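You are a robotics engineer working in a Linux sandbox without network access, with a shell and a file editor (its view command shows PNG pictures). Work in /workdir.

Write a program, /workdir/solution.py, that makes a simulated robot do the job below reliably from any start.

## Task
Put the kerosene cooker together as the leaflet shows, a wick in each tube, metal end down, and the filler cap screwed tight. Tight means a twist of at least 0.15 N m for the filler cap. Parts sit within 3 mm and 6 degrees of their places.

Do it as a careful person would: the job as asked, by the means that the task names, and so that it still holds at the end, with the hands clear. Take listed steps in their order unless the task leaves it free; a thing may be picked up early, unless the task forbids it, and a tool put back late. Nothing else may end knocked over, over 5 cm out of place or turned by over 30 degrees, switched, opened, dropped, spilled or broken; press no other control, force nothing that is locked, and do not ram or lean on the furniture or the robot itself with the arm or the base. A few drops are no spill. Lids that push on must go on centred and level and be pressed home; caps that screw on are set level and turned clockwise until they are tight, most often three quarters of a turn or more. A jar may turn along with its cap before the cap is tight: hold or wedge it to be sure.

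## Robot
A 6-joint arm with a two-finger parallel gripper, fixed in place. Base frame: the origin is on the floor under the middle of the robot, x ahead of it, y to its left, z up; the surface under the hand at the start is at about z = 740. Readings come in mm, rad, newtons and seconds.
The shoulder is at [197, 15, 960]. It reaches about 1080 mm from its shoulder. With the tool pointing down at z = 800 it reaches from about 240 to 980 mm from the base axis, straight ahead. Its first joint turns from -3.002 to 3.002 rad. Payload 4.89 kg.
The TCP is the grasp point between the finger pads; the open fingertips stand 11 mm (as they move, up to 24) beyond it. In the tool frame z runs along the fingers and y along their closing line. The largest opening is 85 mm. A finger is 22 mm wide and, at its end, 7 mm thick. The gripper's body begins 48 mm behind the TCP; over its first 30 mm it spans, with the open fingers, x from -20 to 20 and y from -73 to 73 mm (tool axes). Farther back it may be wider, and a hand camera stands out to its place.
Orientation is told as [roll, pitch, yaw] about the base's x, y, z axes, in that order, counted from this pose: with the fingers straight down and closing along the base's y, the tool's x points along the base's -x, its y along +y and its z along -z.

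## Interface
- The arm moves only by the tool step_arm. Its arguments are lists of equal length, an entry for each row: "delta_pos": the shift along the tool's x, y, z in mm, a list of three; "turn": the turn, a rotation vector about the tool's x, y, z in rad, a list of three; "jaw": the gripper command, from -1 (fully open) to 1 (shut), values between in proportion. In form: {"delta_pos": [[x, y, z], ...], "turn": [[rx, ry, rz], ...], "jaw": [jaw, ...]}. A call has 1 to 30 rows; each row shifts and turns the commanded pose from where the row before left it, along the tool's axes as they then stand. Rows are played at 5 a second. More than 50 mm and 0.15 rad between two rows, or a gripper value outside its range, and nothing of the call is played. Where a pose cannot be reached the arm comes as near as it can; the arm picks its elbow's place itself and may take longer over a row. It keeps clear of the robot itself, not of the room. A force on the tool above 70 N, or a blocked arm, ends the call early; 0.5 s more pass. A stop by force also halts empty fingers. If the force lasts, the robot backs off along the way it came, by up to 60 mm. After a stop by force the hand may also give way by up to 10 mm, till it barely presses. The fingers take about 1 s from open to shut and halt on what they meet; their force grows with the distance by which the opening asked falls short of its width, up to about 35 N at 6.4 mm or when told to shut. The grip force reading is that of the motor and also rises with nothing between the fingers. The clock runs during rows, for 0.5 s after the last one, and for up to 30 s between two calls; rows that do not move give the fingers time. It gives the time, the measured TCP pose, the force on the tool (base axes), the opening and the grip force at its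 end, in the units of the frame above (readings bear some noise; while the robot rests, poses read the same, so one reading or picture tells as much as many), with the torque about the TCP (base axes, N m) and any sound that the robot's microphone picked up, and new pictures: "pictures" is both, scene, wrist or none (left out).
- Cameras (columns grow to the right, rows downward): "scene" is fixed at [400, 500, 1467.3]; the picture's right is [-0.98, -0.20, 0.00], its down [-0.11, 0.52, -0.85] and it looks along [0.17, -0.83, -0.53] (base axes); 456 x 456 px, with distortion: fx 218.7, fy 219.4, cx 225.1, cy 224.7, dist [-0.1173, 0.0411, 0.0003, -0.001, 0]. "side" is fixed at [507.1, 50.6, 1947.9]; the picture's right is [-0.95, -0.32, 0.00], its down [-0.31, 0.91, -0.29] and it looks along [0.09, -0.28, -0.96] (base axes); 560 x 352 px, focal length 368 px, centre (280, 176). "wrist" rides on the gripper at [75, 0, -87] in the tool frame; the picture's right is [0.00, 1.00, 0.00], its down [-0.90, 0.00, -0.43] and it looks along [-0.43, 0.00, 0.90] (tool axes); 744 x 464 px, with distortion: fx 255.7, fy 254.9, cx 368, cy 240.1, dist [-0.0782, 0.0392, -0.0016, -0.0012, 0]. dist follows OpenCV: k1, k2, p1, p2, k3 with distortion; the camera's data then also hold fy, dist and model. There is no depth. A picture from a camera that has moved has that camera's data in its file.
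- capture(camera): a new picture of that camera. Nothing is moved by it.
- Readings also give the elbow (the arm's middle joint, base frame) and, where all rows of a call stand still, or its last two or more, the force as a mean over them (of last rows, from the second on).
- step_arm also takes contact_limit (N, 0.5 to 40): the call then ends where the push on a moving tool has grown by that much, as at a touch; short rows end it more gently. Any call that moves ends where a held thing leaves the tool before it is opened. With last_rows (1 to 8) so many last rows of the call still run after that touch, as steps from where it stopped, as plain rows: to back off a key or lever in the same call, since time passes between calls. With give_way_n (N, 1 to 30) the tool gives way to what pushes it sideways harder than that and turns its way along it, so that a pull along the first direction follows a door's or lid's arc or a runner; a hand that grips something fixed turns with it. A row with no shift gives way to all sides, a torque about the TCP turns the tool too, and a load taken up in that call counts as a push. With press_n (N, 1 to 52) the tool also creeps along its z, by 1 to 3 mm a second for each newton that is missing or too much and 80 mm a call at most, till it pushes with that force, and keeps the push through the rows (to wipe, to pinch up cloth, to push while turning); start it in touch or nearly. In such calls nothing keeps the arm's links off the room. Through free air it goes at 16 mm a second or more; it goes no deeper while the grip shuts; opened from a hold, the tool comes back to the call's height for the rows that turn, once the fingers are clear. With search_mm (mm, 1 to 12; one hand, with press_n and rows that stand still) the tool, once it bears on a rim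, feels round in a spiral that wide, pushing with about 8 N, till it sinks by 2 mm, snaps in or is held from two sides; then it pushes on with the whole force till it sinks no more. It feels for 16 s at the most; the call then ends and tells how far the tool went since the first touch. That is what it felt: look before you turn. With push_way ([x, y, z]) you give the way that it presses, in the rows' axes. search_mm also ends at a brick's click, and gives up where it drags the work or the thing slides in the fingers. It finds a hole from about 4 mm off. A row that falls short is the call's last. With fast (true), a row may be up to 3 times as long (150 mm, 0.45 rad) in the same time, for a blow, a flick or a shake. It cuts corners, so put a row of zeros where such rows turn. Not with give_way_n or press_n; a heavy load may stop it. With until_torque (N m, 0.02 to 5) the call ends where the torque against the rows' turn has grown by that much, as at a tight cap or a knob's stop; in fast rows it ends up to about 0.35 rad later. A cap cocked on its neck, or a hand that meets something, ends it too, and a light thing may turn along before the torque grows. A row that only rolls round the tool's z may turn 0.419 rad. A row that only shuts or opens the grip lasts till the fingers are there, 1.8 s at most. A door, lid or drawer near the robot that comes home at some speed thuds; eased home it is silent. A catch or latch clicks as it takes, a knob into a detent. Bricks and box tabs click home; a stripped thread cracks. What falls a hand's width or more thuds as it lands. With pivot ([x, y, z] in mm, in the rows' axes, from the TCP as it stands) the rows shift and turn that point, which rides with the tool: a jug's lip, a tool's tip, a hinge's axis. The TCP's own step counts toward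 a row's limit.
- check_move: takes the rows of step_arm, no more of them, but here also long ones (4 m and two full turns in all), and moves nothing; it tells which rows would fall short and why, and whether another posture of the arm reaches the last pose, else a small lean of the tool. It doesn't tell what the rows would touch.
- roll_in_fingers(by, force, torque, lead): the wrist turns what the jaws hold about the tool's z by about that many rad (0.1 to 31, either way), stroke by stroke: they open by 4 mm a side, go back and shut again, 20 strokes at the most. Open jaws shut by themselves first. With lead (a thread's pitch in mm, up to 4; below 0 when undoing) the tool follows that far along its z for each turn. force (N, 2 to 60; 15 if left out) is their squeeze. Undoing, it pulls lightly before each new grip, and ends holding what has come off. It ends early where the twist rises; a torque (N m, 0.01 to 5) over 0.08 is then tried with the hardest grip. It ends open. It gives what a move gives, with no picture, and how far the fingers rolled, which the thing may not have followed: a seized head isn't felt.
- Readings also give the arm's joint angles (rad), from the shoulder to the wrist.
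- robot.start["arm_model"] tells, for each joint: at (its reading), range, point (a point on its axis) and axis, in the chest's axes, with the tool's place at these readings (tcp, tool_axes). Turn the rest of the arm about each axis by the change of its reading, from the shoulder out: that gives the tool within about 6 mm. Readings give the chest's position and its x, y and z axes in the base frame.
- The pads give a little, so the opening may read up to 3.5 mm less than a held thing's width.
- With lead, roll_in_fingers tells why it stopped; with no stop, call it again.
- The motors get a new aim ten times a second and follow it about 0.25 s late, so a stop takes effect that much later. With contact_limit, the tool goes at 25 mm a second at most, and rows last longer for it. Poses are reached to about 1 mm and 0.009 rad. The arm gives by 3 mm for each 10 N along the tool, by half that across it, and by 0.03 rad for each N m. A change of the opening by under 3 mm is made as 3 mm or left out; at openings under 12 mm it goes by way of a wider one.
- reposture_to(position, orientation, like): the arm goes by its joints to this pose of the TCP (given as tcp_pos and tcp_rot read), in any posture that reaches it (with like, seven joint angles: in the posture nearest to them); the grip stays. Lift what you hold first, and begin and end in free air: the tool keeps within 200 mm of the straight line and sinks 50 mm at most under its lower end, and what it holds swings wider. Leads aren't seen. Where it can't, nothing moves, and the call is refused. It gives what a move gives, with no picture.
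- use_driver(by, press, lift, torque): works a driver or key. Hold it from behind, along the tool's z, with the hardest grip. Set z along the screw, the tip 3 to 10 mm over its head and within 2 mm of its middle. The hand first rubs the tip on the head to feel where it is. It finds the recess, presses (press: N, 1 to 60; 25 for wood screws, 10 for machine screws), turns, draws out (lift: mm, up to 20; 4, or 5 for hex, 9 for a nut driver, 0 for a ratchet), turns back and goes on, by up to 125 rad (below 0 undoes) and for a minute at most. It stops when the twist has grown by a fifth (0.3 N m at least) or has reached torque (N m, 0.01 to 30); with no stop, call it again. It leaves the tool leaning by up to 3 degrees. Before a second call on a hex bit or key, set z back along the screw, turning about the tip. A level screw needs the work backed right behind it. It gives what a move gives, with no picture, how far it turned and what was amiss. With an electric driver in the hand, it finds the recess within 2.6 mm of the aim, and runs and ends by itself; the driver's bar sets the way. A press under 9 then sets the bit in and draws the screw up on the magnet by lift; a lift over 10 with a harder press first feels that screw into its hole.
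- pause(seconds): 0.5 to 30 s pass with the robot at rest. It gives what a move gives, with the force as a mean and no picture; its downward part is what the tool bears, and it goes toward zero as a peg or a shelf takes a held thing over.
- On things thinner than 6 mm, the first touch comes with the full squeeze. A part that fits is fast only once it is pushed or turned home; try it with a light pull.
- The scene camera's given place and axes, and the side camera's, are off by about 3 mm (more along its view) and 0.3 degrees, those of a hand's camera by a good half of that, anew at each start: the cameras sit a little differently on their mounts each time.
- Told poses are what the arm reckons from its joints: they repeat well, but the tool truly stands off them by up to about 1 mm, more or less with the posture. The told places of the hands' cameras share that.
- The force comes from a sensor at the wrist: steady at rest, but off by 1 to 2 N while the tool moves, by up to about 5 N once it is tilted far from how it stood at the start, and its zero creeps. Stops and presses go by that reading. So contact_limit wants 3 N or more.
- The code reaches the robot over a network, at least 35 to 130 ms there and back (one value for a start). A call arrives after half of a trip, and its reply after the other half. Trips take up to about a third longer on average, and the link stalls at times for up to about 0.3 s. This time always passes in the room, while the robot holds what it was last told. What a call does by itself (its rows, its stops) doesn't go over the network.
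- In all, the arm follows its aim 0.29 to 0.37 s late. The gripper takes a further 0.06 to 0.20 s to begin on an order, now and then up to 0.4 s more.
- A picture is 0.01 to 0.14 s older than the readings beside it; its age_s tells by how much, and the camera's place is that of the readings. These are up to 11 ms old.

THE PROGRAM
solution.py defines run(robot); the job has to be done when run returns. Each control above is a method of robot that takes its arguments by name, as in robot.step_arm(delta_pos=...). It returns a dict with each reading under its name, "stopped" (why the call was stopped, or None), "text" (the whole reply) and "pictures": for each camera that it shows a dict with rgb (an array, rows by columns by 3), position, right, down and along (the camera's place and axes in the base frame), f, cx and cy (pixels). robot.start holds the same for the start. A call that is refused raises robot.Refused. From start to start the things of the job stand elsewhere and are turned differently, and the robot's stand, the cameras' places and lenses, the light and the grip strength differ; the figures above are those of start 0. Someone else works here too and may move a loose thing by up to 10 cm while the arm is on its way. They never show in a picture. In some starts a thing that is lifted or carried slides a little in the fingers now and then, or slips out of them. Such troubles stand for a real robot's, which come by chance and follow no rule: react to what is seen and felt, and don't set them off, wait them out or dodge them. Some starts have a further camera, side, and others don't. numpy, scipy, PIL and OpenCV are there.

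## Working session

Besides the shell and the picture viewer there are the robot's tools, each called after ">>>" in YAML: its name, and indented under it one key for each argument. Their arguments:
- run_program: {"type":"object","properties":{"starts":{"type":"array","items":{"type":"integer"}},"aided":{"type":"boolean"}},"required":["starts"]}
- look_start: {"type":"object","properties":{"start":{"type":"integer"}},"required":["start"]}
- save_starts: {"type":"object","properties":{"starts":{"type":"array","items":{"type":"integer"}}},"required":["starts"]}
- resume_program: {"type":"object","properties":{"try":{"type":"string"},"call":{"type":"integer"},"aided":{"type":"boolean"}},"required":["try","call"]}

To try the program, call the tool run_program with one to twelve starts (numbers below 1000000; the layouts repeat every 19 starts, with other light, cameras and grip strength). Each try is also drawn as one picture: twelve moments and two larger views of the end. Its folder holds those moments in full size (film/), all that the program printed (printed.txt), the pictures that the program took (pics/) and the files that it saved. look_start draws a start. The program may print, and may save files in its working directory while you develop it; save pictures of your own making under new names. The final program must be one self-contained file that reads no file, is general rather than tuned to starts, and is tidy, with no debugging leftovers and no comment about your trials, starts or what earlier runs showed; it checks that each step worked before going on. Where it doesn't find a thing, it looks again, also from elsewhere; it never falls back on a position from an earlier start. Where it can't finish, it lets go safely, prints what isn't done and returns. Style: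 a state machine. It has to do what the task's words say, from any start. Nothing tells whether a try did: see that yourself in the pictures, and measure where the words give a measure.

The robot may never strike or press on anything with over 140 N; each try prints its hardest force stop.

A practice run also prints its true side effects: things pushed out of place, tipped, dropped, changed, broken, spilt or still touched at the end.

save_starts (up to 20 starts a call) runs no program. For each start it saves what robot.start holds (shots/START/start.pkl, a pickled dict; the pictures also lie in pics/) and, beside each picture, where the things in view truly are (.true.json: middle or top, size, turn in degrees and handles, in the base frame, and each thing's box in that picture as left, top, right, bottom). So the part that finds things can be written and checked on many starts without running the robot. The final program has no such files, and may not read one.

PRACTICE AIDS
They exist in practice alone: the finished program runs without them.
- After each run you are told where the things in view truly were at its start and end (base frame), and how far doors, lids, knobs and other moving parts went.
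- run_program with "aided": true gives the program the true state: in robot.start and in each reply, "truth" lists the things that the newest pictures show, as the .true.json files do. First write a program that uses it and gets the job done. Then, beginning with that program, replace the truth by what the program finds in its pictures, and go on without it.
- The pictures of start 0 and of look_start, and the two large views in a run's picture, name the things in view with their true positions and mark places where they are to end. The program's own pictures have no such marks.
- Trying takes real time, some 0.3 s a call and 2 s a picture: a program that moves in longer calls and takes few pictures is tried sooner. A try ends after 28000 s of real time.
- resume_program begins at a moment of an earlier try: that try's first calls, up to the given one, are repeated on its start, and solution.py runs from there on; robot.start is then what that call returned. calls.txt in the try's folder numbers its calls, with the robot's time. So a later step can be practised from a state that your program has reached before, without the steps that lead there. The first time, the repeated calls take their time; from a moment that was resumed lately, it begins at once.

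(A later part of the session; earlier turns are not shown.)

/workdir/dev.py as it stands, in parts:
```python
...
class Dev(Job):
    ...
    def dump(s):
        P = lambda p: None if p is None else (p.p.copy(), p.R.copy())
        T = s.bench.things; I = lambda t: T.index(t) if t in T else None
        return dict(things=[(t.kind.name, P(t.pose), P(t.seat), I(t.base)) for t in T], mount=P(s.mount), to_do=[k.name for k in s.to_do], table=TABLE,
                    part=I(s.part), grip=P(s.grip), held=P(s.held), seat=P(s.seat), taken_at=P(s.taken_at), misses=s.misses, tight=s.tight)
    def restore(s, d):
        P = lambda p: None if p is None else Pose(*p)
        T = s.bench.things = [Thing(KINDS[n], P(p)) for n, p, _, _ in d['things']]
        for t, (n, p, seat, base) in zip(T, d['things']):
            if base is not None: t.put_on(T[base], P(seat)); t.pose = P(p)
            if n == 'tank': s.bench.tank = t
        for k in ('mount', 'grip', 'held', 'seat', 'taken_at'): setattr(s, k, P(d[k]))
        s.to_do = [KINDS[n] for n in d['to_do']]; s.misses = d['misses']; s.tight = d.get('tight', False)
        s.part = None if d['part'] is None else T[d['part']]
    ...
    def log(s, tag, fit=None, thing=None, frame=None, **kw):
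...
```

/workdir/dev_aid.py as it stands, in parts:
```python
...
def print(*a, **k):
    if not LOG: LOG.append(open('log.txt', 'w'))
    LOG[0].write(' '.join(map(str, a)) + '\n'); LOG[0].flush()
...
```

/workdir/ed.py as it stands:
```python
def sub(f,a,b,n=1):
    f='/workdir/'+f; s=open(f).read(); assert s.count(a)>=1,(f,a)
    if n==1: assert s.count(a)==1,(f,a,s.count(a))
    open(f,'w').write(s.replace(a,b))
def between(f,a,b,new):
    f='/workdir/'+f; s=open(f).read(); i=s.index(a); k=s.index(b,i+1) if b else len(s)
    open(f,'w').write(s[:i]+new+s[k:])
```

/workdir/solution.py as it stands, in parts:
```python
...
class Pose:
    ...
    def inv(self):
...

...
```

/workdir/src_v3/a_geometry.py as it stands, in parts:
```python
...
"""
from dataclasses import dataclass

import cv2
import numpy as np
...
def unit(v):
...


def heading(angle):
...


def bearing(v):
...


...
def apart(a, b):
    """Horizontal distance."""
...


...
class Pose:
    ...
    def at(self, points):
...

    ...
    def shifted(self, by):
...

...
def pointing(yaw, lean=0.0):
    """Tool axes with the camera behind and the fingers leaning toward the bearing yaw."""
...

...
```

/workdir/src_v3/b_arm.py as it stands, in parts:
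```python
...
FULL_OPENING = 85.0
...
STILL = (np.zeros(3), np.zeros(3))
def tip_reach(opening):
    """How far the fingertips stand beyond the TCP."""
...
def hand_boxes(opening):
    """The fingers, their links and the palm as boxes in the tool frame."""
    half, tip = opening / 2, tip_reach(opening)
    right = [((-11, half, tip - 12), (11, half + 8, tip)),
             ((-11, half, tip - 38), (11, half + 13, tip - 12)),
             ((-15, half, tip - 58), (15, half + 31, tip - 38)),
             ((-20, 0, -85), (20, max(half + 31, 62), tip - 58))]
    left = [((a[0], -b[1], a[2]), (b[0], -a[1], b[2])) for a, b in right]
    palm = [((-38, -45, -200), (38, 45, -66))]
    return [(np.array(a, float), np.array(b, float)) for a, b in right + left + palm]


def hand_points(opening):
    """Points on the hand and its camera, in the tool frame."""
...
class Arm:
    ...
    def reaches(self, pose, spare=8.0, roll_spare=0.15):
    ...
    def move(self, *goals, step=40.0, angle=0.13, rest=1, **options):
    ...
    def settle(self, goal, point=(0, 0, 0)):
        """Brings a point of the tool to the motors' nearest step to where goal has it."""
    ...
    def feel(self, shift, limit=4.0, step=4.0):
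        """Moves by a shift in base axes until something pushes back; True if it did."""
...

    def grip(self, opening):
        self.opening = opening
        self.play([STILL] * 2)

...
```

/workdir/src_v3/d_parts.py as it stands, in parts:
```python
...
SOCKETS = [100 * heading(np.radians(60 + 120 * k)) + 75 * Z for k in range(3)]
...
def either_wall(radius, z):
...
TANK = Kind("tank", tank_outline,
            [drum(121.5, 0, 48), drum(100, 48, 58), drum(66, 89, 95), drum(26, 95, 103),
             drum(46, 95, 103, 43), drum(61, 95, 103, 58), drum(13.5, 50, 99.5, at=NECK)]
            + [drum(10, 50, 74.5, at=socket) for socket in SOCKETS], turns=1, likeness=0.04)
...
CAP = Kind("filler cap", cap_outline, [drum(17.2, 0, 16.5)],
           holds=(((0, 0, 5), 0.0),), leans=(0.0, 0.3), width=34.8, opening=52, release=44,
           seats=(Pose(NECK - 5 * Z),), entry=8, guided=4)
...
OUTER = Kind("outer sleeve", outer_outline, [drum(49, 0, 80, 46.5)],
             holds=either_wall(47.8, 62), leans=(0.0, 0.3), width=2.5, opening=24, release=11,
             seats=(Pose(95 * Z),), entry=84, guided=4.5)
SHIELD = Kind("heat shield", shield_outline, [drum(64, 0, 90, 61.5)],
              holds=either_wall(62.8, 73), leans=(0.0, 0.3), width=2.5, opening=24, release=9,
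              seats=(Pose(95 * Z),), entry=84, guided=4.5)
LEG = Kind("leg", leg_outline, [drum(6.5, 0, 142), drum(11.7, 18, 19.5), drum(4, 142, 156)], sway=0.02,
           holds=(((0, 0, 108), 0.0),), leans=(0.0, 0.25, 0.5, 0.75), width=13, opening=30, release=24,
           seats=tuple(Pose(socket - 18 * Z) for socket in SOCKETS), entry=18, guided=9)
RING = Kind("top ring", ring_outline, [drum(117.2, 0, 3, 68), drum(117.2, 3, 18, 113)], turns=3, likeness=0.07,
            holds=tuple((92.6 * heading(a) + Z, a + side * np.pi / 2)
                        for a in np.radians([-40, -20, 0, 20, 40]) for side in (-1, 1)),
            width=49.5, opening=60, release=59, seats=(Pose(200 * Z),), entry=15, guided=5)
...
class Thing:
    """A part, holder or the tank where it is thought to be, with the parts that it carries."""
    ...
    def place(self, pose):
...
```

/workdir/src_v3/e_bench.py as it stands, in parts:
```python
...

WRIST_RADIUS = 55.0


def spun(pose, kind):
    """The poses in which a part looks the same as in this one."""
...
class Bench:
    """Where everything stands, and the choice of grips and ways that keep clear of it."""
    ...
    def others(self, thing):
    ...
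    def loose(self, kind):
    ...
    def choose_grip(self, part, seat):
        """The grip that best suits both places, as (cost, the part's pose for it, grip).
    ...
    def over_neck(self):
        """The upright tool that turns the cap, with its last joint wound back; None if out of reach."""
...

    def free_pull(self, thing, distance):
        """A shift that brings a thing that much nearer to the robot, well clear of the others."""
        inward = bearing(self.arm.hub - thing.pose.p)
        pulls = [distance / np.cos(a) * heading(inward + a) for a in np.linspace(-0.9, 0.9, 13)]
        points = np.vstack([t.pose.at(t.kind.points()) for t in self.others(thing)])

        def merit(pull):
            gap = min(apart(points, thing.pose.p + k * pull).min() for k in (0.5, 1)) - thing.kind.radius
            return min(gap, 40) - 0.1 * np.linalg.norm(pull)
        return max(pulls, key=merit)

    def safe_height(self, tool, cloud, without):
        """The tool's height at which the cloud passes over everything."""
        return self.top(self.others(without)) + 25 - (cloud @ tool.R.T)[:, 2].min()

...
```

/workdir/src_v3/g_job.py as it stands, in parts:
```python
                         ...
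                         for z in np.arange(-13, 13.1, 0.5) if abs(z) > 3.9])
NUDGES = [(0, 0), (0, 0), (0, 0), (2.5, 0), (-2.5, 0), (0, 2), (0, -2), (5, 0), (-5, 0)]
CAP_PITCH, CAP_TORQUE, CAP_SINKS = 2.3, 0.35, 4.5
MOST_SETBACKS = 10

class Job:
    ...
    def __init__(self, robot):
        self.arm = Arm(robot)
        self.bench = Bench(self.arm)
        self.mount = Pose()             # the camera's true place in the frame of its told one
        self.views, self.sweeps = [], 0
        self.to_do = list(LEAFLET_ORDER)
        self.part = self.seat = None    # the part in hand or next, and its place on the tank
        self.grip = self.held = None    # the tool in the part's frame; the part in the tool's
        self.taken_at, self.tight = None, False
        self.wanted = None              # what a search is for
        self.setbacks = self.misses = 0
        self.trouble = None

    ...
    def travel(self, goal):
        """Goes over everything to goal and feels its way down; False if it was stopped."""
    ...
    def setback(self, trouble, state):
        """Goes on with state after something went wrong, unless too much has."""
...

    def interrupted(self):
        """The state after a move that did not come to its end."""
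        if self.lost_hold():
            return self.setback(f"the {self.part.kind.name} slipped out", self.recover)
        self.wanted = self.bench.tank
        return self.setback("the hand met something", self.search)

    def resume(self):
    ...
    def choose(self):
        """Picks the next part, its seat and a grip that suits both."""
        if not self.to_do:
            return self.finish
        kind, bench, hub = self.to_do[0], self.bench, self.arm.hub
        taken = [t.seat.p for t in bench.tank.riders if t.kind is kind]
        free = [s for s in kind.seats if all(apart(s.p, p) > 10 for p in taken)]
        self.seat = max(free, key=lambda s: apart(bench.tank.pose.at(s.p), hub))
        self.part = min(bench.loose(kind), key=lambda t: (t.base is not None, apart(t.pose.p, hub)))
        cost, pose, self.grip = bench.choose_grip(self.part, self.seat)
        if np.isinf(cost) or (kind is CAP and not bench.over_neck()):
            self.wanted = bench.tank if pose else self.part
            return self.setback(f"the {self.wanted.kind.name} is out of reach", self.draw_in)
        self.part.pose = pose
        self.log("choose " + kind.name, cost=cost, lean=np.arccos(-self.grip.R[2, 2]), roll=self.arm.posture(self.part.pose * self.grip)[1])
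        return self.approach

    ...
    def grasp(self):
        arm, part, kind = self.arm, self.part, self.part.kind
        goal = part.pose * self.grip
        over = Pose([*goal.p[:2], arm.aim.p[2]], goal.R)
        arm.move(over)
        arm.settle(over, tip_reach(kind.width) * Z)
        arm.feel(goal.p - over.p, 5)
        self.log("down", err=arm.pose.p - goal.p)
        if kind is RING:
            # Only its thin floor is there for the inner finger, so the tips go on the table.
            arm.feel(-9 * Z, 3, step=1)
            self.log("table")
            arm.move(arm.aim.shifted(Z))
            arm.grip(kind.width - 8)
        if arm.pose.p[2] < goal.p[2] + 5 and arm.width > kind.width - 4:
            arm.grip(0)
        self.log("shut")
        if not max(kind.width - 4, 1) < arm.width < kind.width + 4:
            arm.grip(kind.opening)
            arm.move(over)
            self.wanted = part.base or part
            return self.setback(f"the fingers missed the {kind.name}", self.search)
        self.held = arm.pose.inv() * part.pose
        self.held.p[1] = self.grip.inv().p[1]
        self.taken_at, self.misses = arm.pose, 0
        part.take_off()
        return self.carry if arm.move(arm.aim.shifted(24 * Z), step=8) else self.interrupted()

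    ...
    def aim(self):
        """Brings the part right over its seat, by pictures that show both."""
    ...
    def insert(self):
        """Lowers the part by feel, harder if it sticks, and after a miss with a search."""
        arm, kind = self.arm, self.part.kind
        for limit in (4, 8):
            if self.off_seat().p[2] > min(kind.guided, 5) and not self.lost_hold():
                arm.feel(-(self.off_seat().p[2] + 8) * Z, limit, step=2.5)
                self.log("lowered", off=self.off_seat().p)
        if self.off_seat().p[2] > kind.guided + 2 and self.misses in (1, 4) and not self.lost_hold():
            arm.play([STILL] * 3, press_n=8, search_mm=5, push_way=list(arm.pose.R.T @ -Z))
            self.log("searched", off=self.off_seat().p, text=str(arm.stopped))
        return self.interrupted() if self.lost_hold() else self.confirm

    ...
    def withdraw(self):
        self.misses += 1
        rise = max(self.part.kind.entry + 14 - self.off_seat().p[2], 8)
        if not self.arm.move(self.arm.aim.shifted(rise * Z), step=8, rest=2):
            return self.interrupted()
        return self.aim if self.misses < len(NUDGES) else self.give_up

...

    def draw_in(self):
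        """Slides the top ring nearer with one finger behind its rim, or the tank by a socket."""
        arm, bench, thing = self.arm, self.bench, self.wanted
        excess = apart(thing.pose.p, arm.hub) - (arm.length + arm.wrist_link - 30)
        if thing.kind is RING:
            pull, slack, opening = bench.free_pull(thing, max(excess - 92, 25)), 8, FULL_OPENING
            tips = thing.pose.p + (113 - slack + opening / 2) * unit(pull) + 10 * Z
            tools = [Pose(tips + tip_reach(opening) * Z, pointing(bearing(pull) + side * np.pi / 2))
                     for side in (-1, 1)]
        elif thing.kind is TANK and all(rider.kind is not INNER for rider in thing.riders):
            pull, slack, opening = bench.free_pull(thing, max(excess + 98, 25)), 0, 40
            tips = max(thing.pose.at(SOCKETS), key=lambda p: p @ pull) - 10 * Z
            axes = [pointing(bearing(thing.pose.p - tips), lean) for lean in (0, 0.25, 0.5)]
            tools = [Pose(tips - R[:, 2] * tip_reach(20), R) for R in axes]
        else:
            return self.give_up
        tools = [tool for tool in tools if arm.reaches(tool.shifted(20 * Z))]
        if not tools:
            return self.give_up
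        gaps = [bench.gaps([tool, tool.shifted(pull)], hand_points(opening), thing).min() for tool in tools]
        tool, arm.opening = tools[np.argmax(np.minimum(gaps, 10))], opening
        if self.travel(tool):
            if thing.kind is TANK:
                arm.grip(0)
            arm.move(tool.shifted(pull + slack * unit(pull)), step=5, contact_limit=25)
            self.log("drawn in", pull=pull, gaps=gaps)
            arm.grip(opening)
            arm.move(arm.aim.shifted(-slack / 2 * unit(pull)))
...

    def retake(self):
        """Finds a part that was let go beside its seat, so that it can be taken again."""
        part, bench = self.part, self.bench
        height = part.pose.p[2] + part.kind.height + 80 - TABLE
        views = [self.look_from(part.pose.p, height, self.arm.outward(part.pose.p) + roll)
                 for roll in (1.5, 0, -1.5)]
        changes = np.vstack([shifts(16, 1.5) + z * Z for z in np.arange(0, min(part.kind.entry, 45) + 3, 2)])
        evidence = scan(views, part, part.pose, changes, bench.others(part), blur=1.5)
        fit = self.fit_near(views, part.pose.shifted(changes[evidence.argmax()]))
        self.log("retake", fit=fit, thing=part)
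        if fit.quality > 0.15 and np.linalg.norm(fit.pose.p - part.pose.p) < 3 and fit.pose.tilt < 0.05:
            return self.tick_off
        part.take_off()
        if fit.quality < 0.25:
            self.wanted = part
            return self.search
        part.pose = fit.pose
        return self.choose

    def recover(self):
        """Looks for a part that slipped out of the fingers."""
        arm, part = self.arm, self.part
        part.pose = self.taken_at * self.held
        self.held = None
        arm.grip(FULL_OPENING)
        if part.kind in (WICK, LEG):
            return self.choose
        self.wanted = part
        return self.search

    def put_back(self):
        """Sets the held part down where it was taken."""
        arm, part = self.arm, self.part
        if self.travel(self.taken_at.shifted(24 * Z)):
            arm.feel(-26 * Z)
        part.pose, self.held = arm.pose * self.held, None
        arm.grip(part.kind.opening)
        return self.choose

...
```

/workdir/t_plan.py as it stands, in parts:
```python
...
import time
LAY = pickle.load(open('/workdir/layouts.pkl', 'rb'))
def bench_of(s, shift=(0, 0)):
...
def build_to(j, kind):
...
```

View /tmp/a.png

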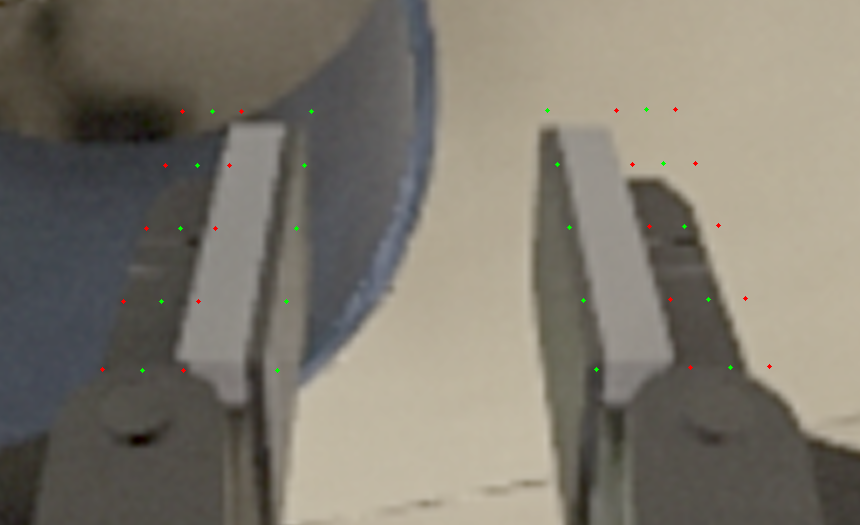

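```bash
cd /workdir
cat > /tmp/p.py <<'E'
import sys; sys.path.insert(0,'/workdir')
from ed import *
sub('src/d_parts.py', "either_wall(47.8, 62), leans=(0.0, 0.3), width=2.5, opening=24, release=11", "either_wall(47.8, 51), leans=(0.0, 0.3), width=2.5, opening=24, release=9")
sub('src/d_parts.py', "either_wall(62.8, 73)", "either_wall(62.8, 68)")
sub('src/b_arm.py', """((-11, half, tip - 12), (11, half + 8, tip)),
             ((-11, half, tip - 38), (11, half + 13, tip - 12)),""", """((-11, half, tip - 14), (11, half + 8, tip)),
             ((-11, half, tip - 38), (11, half + 13, tip - 14)),""")
f='src/e_bench.py'
between(f, "    def free_pull(self, thing, distance):", "    def safe_height(", '''    def handy(self, thing):
        """Whether the tank, or the top ring once the legs are in, stands well within reach."""
        if thing is self.tank:
            return apart(thing.pose.p, self.arm.hub) < self.arm.length + self.arm.wrist_link - 125
        later = Bench(self.arm)
        later.tank = self.tank
        later.things = ([t for t in self.others(thing) if t.kind is not LEG]
                        + [Thing(LEG, self.tank.pose * seat) for seat in LEG.seats])
        return later.choose_grip(thing, RING.seats[0])[0] < AWKWARD

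    def pulls(self, thing):
        """Shifts toward the robot, shortest first, that keep a thing among the others but clear of them."""
        inward = bearing(self.arm.hub - thing.pose.p)
        points = np.vstack([t.pose.at(t.kind.points()) for t in self.others(thing)])
        known = cv2.convexHull(np.vstack([points, thing.pose.at(thing.kind.points())])[:, :2].astype(np.float32))
        for length in (25, 45, 70, 100, 130):
            for aside in (0, 0.3, -0.3, 0.6, -0.6, 0.9, -0.9, 1.2, -1.2):
                pull = length * heading(inward + aside)
                gaps = [apart(points, thing.pose.p + k * pull).min() - thing.kind.radius for k in (0, 0.5, 1)]
                inside = cv2.pointPolygonTest(known, tuple((thing.pose.p + pull)[:2]), True)
                if min(gaps[1:]) > min(gaps[0] - 1, 12) and inside > 30:
                    yield pull

    def hooks(self, thing, pull):
        """Tool poses with one finger behind the ring's rim, or both round a socket of the tank."""
        if thing is not self.tank:
            tips = thing.pose.p + (113 - HOOK_PLAY + FULL_OPENING / 2) * unit(pull) + 10 * Z
            return [Pose(tips + tip_reach(FULL_OPENING) * Z, pointing(bearing(pull) + side * np.pi / 2))
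                    for side in (-1, 1)]
        tips = max(thing.pose.at(SOCKETS), key=lambda p: p @ pull) - 10 * Z
        axes = [pointing(bearing(thing.pose.p - tips), lean) for lean in (0, 0.25, 0.5)]
        return [Pose(tips - R[:, 2] * tip_reach(20), R) for R in axes]

    def way_to_draw(self, thing, opening):
        """The shortest pull that makes a thing handy and the tool's pose for it, or None."""
        start, hand = thing.pose, hand_points(opening)
        for pull in self.pulls(thing):
            tools = [tool for tool in self.hooks(thing, pull) if self.arm.reaches(tool.shifted(20 * Z))
                     and self.gaps([tool, tool.shifted(pull)], hand, thing).min() > 5]
            thing.place(start.shifted(0.8 * pull))
            helps = tools and self.handy(thing)
            thing.place(start)
            if helps:
                return pull, tools[0]
        return None

''')
sub(f, "WRIST_RADIUS = 55.0\n", "WRIST_RADIUS = 55.0\nAWKWARD = 100.0     # the cost of a grip from which the wrist may brush a leg\nHOOK_PLAY = 8.0\n")
f='src/g_job.py'
between(f, "    def draw_in(self):", "    def retake(self):", '''    def draw_in(self):
        """Slides the top ring or the tank nearer to the robot."""
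        arm, thing = self.arm, self.wanted
        opening, play = (FULL_OPENING, HOOK_PLAY) if thing.kind is RING else (40, 0)
        way = self.bench.way_to_draw(thing, opening)
        if not way:
            self.stuck.append(thing)
            return self.resume
        (pull, tool), arm.opening = way, opening
        if self.travel(tool):
            if thing.kind is TANK:
                arm.grip(0)
            arm.move(tool.shifted(pull + play * unit(pull)), step=5, contact_limit=25)
            self.log("drawn in", pull=pull)
            arm.grip(opening)
            arm.move(arm.aim.shifted(-play / 2 * unit(pull)))
            thing.place(thing.pose.shifted(pull))
        return self.search

''')
between(f, "        cost, pose, self.grip = bench.choose_grip(self.part, self.seat)", "        self.part.pose = pose", '''        if kind is RING or len(free) == len(LEG.seats):
            ring = bench.loose(RING)[0]
            if ring not in self.stuck and not bench.handy(ring):
                return self.out_of_reach(ring)
        cost, pose, self.grip = bench.choose_grip(self.part, self.seat)
        if np.isinf(cost) or (kind is CAP and not bench.over_neck()):
            return self.out_of_reach(bench.tank if pose else self.part)
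''')
sub(f, "if kind is RING or len(free) == len(LEG.seats):", "if kind is RING or (kind is LEG and not taken):")
sub(f, '''            self.wanted = self.bench.tank
            return self.setback("the tank is out of reach", self.draw_in)
''', '''            return self.out_of_reach(self.bench.tank)
''')
sub(f, '''    def interrupted(self):''', '''    def out_of_reach(self, thing):
        self.wanted = thing
        slides = thing.kind in (RING, TANK) and thing not in self.stuck
        return self.setback(f"the {thing.kind.name} is out of reach", self.draw_in if slides else self.give_up)

    def tank_moved(self):
        self.wanted = self.bench.tank
        return self.setback("the tank was not where it was seen", self.search)

    def interrupted(self):''')
s=open('/workdir/'+f).read()
import re
head,tail=s.split("    def interrupted(self):")
tail=re.sub(r'( +)self\.wanted = self\.bench\.tank\n +return self\.setback\("the tank was not where it was seen", self\.search\)', r'\1return self.tank_moved()', tail)
open('/workdir/'+f,'w').write(head+"    def interrupted(self):"+tail)
sub(f, "        self.wanted = None              # what a search is for\n", "        self.wanted = None              # what a search is for\n        self.stuck = []                 # what there is no way to draw nearer\n")
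E
python3 /tmp/p.py && ./build.sh dev.py && cat > t_plan2.py <<'E'
from t_plan import *
rng = np.random.default_rng(0)
for s in (4, 8, 13, 16, 7, 18):
  for shift in [(0, 0)] + [tuple(80 * heading(a)[:2]) for a in (0.5, 1.8, 3.0, -1.0)]:
    j = bench_of(s, shift); b = j.bench; build_to(j, LEG); ring = b.loose(RING)[0]
    if apart(ring.pose.p, b.tank.pose.p) < 245: continue
    t0 = time.process_time()
    h = b.handy(ring); way = None if h else b.way_to_draw(ring, 85)
    print(s, np.round(shift), 'handy', h, way and way[0], '%.1fs' % (time.process_time() - t0))
E
python3 t_plan2.py
```

```text
4 [0 0] handy False [-25.    0.9   0. ] 0.8s
4 [70. 38.] handy True None 0.3s
4 [-18.  78.] handy False [-56.3  41.6   0. ] 4.5s
4 [-79.  11.] handy True None 0.4s
4 [ 43. -67.] handy True None 0.3s
8 [0 0] handy False [-25.   -0.3   0. ] 0.7s
8 [70. 38.] handy False None 0.3s
8 [-18.  78.] handy False None 0.4s
8 [-79.  11.] handy False [-25.   -0.3   0. ] 0.8s
8 [ 43. -67.] handy False [-25.   -0.3   0. ] 0.6s
13 [0 0] handy False [-69.6   7.9   0. ] 3.3s
13 [-18.  78.] handy False [-18.9  16.3   0. ] 1.3s
13 [-79.  11.] handy True None 0.4s
13 [ 43. -67.] handy True None 0.3s
16 [0 0] handy False [-44.9   2.2   0. ] 1.2s
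16 [70. 38.] handy False [-25.    1.2   0. ] 0.5s
16 [-18.  78.] handy False [-25.    1.2   0. ] 0.7s
16 [-79.  11.] handy False [-25.    1.2   0. ] 0.7s
16 [ 43. -67.] handy False [-25.    1.2   0. ] 0.5s
7 [0 0] handy True None 0.4s
7 [-18.  78.] handy False [-23.8   7.7   0. ] 1.0s
7 [-79.  11.] handy False [-25.    0.3   0. ] 0.9s
7 [ 43. -67.] handy True None 0.4s
18 [0 0] handy True None 0.4s
18 [70. 38.] handy True None 0.4s
18 [-18.  78.] handy True None 0.5s
18 [-79.  11.] handy True None 0.5s
18 [ 43. -67.] handy True None 0.4s
```

```bash
cd /workdir && cat > t_plan3.py <<'E'
from t_plan import *
for s, shift in ((8, (70, 38)), (8, (-18, 78))):
    j = bench_of(s, shift); b = j.bench; build_to(j, LEG); ring = b.loose(RING)[0]
    print([(t.kind.name, t.pose.p[:2].round()) for t in b.things if not t.base and t.kind is not LEG])
    for pull in b.pulls(ring):
        print(pull, [(b.arm.reaches(t.shifted(20 * Z)), b.gaps([t, t.shifted(pull)], hand_points(85), ring).min().round()) for t in b.hooks(ring, pull)])
E
python3 t_plan3.py | head -40; grep -h "found tank\|found .* by" runs/01[34]*/log.txt | cut -c1-120
```

```text
[('tank', array([ 909., -185.])), ('top ring', array([1077.,   12.])), ('grate', array([ 612., -626.]))]
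[-20.8  13.9   0. ] [(np.True_, np.float64(-3.0)), (np.True_, np.float64(-3.0))]
[-15.8  19.4   0. ] [(np.False_, np.float64(-4.0)), (np.False_, np.float64(-4.0))]
[-9.3 23.2  0. ] [(np.False_, np.float64(-4.0)), (np.False_, np.float64(10.0))]
[-37.4  25.    0. ] [(np.True_, np.float64(-3.0)), (np.True_, np.float64(-3.0))]
[-28.4  34.9   0. ] [(np.False_, np.float64(-3.0)), (np.False_, np.float64(-3.0))]
[-16.8  41.7   0. ] [(np.False_, np.float64(-2.0)), (np.False_, np.float64(11.0))]
[-58.2  38.8   0. ] [(np.True_, np.float64(-4.0)), (np.True_, np.float64(-4.0))]
[-44.2  54.3   0. ] [(np.False_, np.float64(-3.0)), (np.False_, np.float64(-3.0))]
[-26.1  64.9   0. ] [(np.False_, np.float64(-2.0)), (np.False_, np.float64(11.0))]
[('tank', array([ 821., -145.])), ('top ring', array([1077.,   12.])), ('grate', array([ 612., -626.]))]
[-25.   -0.3   0. ] [(np.True_, np.float64(-9.0)), (np.True_, np.float64(3.0))]
[-23.8  -7.7   0. ] [(np.True_, np.float64(-24.0)), (np.True_, np.float64(-24.0))]
[-24.    7.1   0. ] [(np.True_, np.float64(5.0)), (np.True_, np.float64(-6.0))]
[-20.5 -14.4   0. ] [(np.True_, np.float64(-24.0)), (np.True_, np.float64(-24.0))]
[-20.8  13.9   0. ] [(np.True_, np.float64(-3.0)), (np.True_, np.float64(-3.0))]
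[-15.3 -19.8   0. ] [(np.False_, np.float64(-13.0)), (np.False_, np.float64(-13.0))]
[-15.8  19.4   0. ] [(np.False_, np.float64(-4.0)), (np.False_, np.float64(-4.0))]
[ -8.8 -23.4   0. ] [(np.False_, np.float64(22.0)), (np.False_, np.float64(16.0))]
[-9.3 23.2  0. ] [(np.False_, np.float64(-4.0)), (np.False_, np.float64(10.0))]
[-45.   -0.5   0. ] [(np.True_, np.float64(-6.0)), (np.True_, np.float64(3.0))]
[-42.8 -13.8   0. ] [(np.True_, np.float64(-24.0)), (np.True_, np.float64(-24.0))]
[-43.1  12.8   0. ] [(np.True_, np.float64(4.0)), (np.True_, np.float64(-2.0))]
[-36.8 -25.8   0. ] [(np.True_, np.float64(-24.0)), (np.True_, np.float64(-24.0))]
[-37.4  25.    0. ] [(np.True_, np.float64(-3.0)), (np.True_, np.float64(-3.0))]
[-27.6 -35.6   0. ] [(np.False_, np.float64(-21.0)), (np.False_, np.float64(-21.0))]
[-28.4  34.9   0. ] [(np.False_, np.float64(-3.0)), (np.False_, np.float64(-3.0))]
[-15.8 -42.1   0. ] [(np.False_, np.float64(22.0)), (np.False_, np.float64(16.0))]
[-16.8  41.7   0. ] [(np.False_, np.float64(-2.0)), (np.False_, np.float64(11.0))]
[-67.1  19.9   0. ] [(np.True_, np.float64(4.0)), (np.True_, np.float64(-2.0))]
[-58.2  38.8   0. ] [(np.True_, np.float64(-4.0)), (np.True_, np.float64(-4.0))]
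[-44.2  54.3   0. ] [(np.False_, np.float64(-3.0)), (np.False_, np.float64(-3.0))]
[-26.1  64.9   0. ] [(np.False_, np.float64(-2.0)), (np.False_, np.float64(11.0))]
 273  627.6 found tank at [ 766.3 -387.8  740.5] by [ 0.6 -0.6 -0.1]
 384  863.9 found top ring at [ 999.8 -147.2  741.2] by [  3.7 -22.4   0.2]
 401  902.5 found top ring at [1008.6 -166.5  740.9] by [  8.9 -19.6  -0.1]
 415  938.8 found top ring at [1017.6 -187.4  741.1] by [  9.4 -21.2   0.3]
 429  974.8 found top ring at [1036.3 -198.2  741. ] by [ 19.2 -11.2  -0.2]
 443 1010.7 found top ring at [1059.2 -200.1  740.9] by [23.1 -2.2 -0.3]
 451 1038.8 found top ring at [1059.2 -200.   741. ] by [-0.1  0.   0.1]
 459 1066.2 found top ring at [1059.3 -199.9  741. ] by [ 0.1  0.1 -0. ]
 467 1093.5 found top ring at [1059.3 -200.   740.9] by [ 0.  -0.1 -0.1]
 475 1120.8 found top ring at [1059.1 -199.9  740.9] by [-0.2  0.2  0. ]
 483 1148.1 found top ring at [1059.2 -199.9  740.9] by [ 0.1 -0.   0. ]
  55  132.2 found filler cap at [ 676.9 -161.8  742. ] by [69.7 42.1 -0.2]
 263  590.4 found tank at [ 804.1 -291.7  741.7] by [-0.5  1.8 -0.5]
 445  956.5 found tank at [ 802.4 -291.2  742.4] by [0.1 2.1 0.7]
 475 1029.3 found top ring at [1070.8 -102.9  743.3] by [21.2  9.1 -0.4]
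 483 1057.2 found top ring at [1070.8 -102.9  743.1] by [ 0.   0.1 -0.2]
 491 1084.8 found top ring at [1070.7 -102.9  743.2] by [-0.1 -0.1  0.1]
 499 1112.1 found top ring at [1070.7 -102.9  743. ] by [-0.   0.1 -0.3]
 507 1139.5 found top ring at [1070.8 -102.8  743. ] by [0.2 0.1 0.1]
 515 1166.9 found top ring at [1070.7 -102.9  743.2] by [-0.1 -0.1  0.2]
 523 1194.5 found top ring at [1070.7 -103.   743.2] by [-0.  -0.1 -0. ]
 531 1222.1 found top ring at [1070.6 -103.   743. ] by [-0.1  0.  -0.2]
 539 1249.5 found top ring at [1070.6 -103.   743.2] by [ 0.1 -0.   0.2]
 547 1276.9 found top ring at [1070.9 -102.9  743.1] by [ 0.3  0.1 -0.1]
 264  576.5 found tank at [ 835.1 -296.3  740.4] by [-1.4 -0.2 -0. ]
 292  637.0 found outer sleeve at [ 579.9 -320.4  740.5] by [72.4 65.   0. ]
 428  925.4 found top ring at [1075.4  -49.4  740.8] by [38.8 24.6 -0.7]
 439  957.0 found top ring at [1076.4  -48.8  740.8] by [39.8 24.5  0.1]
 450  989.8 found top ring at [1076.4  -48.8  740.7] by [39.8 24.6 -0.1]
 461 1021.4 found top ring at [1077.1  -48.6  741. ] by [40.5 24.7  0.3]
 472 1054.3 found top ring at [1077.1  -48.3  740.9] by [40.5 25.2 -0.1]
 483 1086.1 found top ring at [1078.2  -47.9  741. ] by [41.6 25.4  0.1]
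 494 1117.9 found top ring at [1079.6  -47.5  740.8] by [43.  26.1 -0.2]
 505 1149.8 found top ring at [1080.7  -47.   740.9] by [44.1 27.1  0.1]
 516 1183.0 found top ring at [1080.8  -47.1  740.8] by [44.2 27.2 -0.1]
 527 1214.7 found top ring at [1081.1  -47.   740.9] by [44.5 27.5  0. ]
 235  521.3 found outer sleeve at [ 365.5 -361.4  742.9] by [-69.3 -63.   -0.4]
 270  590.4 found tank at [ 679.6 -219.5  742.3] by [ 0.4  0.9 -0.8]
 257  561.0 found tank at [ 710.7 -202.9  738.6] by [ 0.7 -0.2 -0.5]
 424  898.7 found tank at [ 711.1 -202.6  739.6] by [ 0.7 -0.2  1. ]
 254  555.3 found tank at [ 803.8 -185.8  736.2] by [ 1.6 -1.2 -0.2]
 458 1005.0 found tank at [ 803.7 -185.2  736.5] by [ 1.8 -2.2  0.2]
 485 1093.3 found tank at [ 804.  -185.4  736.4] by [ 0.9 -0.2 -0. ]
 511 1175.0 found tank at [ 803.9 -185.1  736.2] by [ 0.9  0.4 -0.2]
 537 1257.4 found tank at [ 804.  -185.3  736.2] by [ 0.8  0.2 -0.1]
 563 1336.6 found tank at [ 804.  -185.   736.3] by [0.8 0.4 0.1]
 589 1416.4 found tank at [ 803.9 -185.2  736.1] by [ 0.9  0.3 -0.1]
 615 1499.1 found tank at [ 804.1 -185.8  735.9] by [ 0.9 -0.4 -0.2]
 663 1642.8 found tank at [ 803.8 -185.4  736.6] by [0.8 0.5 0.7]
 690 1730.5 found tank at [ 803.8 -185.3  736.7] by [ 0.3 -0.5  0.1]
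 716 1810.1 found tank at [ 803.6 -185.4  736.5] by [ 0.4 -0.3 -0.2]
 352  902.6 found top ring at [1038.3    9.8  740. ] by [-0.5  0.5 -0. ]
 333  852.4 found top ring at [1050.1  -72.6  740. ] by [13.7  3.6 -0. ]
 351  896.9 found top ring at [1056.5  -70.2  740. ] by [7.  2.6 0. ]
 369  941.3 found top ring at [1062.5  -67.8  740. ] by [6.3 2.4 0. ]
 405 1040.4 found tank at [ 829.4 -305.4  740. ] by [-6.7 -7.1 -0. ]
 303  755.3 found heat shield at [ 242.7 -532.7  740. ] by [-134.7  -43.3   -0. ]
 320  797.5 found heat shield at [ 386.  -470.5  740. ] by [141.9  62.5  -0. ]
 334  832.1 found heat shield at [ 385.1 -470.3  740. ] by [0.3 0.1 0. ]
```

```bash
cd /workdir && cat > /tmp/p.py <<'E'
import sys; sys.path.insert(0,'/workdir')
from ed import *
f='src/e_bench.py'
between(f, "    def hooks(self, thing, pull):", "    def safe_height(", '''    def hooks(self, thing, pull):
        """Tool poses and openings with one finger behind the ring's rim, or both round a socket of the tank."""
        if thing is self.tank:
            tips = max(thing.pose.at(SOCKETS), key=lambda p: p @ pull) - 10 * Z
            for lean in (0, 0.25, 0.5):
                axes = pointing(bearing(thing.pose.p - tips), lean)
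                yield Pose(tips - axes[:, 2] * tip_reach(20), axes), 40
        else:
            for opening, side in product((FULL_OPENING, 55, 28), (-1, 1)):
                tips = thing.pose.p + (113 - HOOK_PLAY + opening / 2) * unit(pull) + 10 * Z
                yield Pose(tips + tip_reach(opening) * Z, pointing(bearing(pull) + side * np.pi / 2)), opening

    def way_to_draw(self, thing):
        """The shortest pull that makes a thing handy, with the tool's pose and opening; or None."""
        start = thing.pose
        for pull in self.pulls(thing):
            hooks = [(tool, opening) for tool, opening in self.hooks(thing, pull)
                     if self.arm.reaches(tool.shifted(20 * Z))
                     and self.gaps([tool, tool.shifted(pull)], hand_points(opening), thing).min() > 4]
            thing.place(start.shifted(0.8 * pull))
            helps = hooks and self.handy(thing)
            thing.place(start)
            if helps:
                return (pull, *hooks[0])
        return None

''')
sub('src/a_geometry.py', "from dataclasses import dataclass\n", "from dataclasses import dataclass\nfrom itertools import product\n")
f='src/g_job.py'
between(f, "        opening, play = (FULL_OPENING, HOOK_PLAY)", "        if self.travel(tool):", '''        way, play = self.bench.way_to_draw(thing), HOOK_PLAY * (thing.kind is RING)
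        if not way:
            self.stuck.append(thing)
            return self.resume
        pull, tool, opening = way
        arm.opening = opening
''')
E
python3 /tmp/p.py && ./build.sh dev.py && sed -i 's/b.way_to_draw(ring, 85)/b.way_to_draw(ring)/; s/way and way\[0\]/way and (way[0], way[2])/' t_plan2.py && python3 t_plan2.py | grep False
```

```text
4 [0 0] handy False (array([-25. ,   0.9,   0. ]), 85.0) 0.8s
4 [-18.  78.] handy False (array([-56.3,  41.6,   0. ]), 85.0) 6.4s
8 [0 0] handy False (array([-25. ,  -0.3,   0. ]), 85.0) 0.7s
8 [70. 38.] handy False None 0.3s
8 [-18.  78.] handy False (array([-25. ,  -0.3,   0. ]), 28) 0.8s
8 [-79.  11.] handy False (array([-25. ,  -0.3,   0. ]), 85.0) 0.8s
8 [ 43. -67.] handy False (array([-25. ,  -0.3,   0. ]), 85.0) 0.6s
13 [0 0] handy False (array([-69.6,   7.9,   0. ]), 85.0) 4.5s
13 [-18.  78.] handy False (array([-18.9,  16.3,   0. ]), 85.0) 1.9s
16 [0 0] handy False (array([-44.9,   2.2,   0. ]), 85.0) 1.6s
16 [70. 38.] handy False (array([-25. ,   1.2,   0. ]), 85.0) 0.5s
16 [-18.  78.] handy False (array([-25. ,   1.2,   0. ]), 85.0) 0.7s
16 [-79.  11.] handy False (array([-25. ,   1.2,   0. ]), 85.0) 0.7s
16 [ 43. -67.] handy False (array([-25. ,   1.2,   0. ]), 85.0) 0.5s
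7 [-18.  78.] handy False (array([-23.8,   7.7,   0. ]), 85.0) 1.0s
7 [-79.  11.] handy False (array([-25. ,   0.3,   0. ]), 85.0) 0.9s
```

```bash
cd /workdir && cat > /tmp/p.py <<'E'
import sys; sys.path.insert(0,'/workdir')
from ed import *
f='src/g_job.py'
sub(f, "        self.taken_at, self.tight = None, False\n", "        self.taken_from, self.tight = None, False\n")
sub(f, "self.taken_at, self.misses = arm.pose, 0", "self.taken_from, self.misses = part.pose, 0")
sub(f, "        part.pose = self.taken_at * self.held\n        self.held = None\n", "        part.pose, self.held = self.taken_from, None\n")
between(f, "        if self.travel(self.taken_at.shifted(24 * Z)):", "        part.pose, self.held = arm.pose * self.held, None", '''        over = self.taken_from.shifted(26 * Z) * self.held.inv()
        if self.travel(over):
            arm.settle(over, self.held.p)
            arm.feel(-40 * Z, step=2.5)
            if arm.pose.p[2] > over.p[2] - 16:
                arm.feel_round()
''')
sub(f, "            arm.play([STILL] * 3, press_n=8, search_mm=5, push_way=list(arm.pose.R.T @ -Z))\n", "            arm.feel_round()\n")
sub('src/b_arm.py', "    def grip(self, opening):", '''    def feel_round(self):
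        """Presses down and feels in a spiral for the hole that the held part has missed."""
        self.play([STILL] * 3, press_n=8, search_mm=5, push_way=list(self.pose.R.T @ -Z))

    def grip(self, opening):''')
sub(f, "return self.aim if self.misses < len(NUDGES) else self.give_up", "return self.aim if self.misses < len(NUDGES) else self.put_back")
sub(f, "NUDGES = [(0, 0), (0, 0), (0, 0), (2.5, 0), (-2.5, 0), (0, 2), (0, -2), (5, 0), (-5, 0)]", "NUDGES = [(0, 0), (0, 0), (0, 0), (3, 0), (-3, 0), (0, 2), (0, -2)]")
sub(f, "self.misses in (1, 4)", "self.misses in (1, 3, 4)")
sub(f, "MOST_SETBACKS = 10", "MOST_SETBACKS = 16")
s=open('/workdir/dev.py').read().replace("taken_at=P(s.taken_at)","taken_from=P(s.taken_from)").replace("for k in ('mount', 'grip', 'held', 'seat', 'taken_at'): setattr(s, k, P(d[k]))","for k in ('mount', 'grip', 'held', 'seat', 'taken_from'): setattr(s, k, P(d.get(k)))")
open('/workdir/dev.py','w').write(s)
E
python3 /tmp/p.py && ./build.sh dev.py && grep -n "taken_at" solution.py
```

```text
(no output)
```

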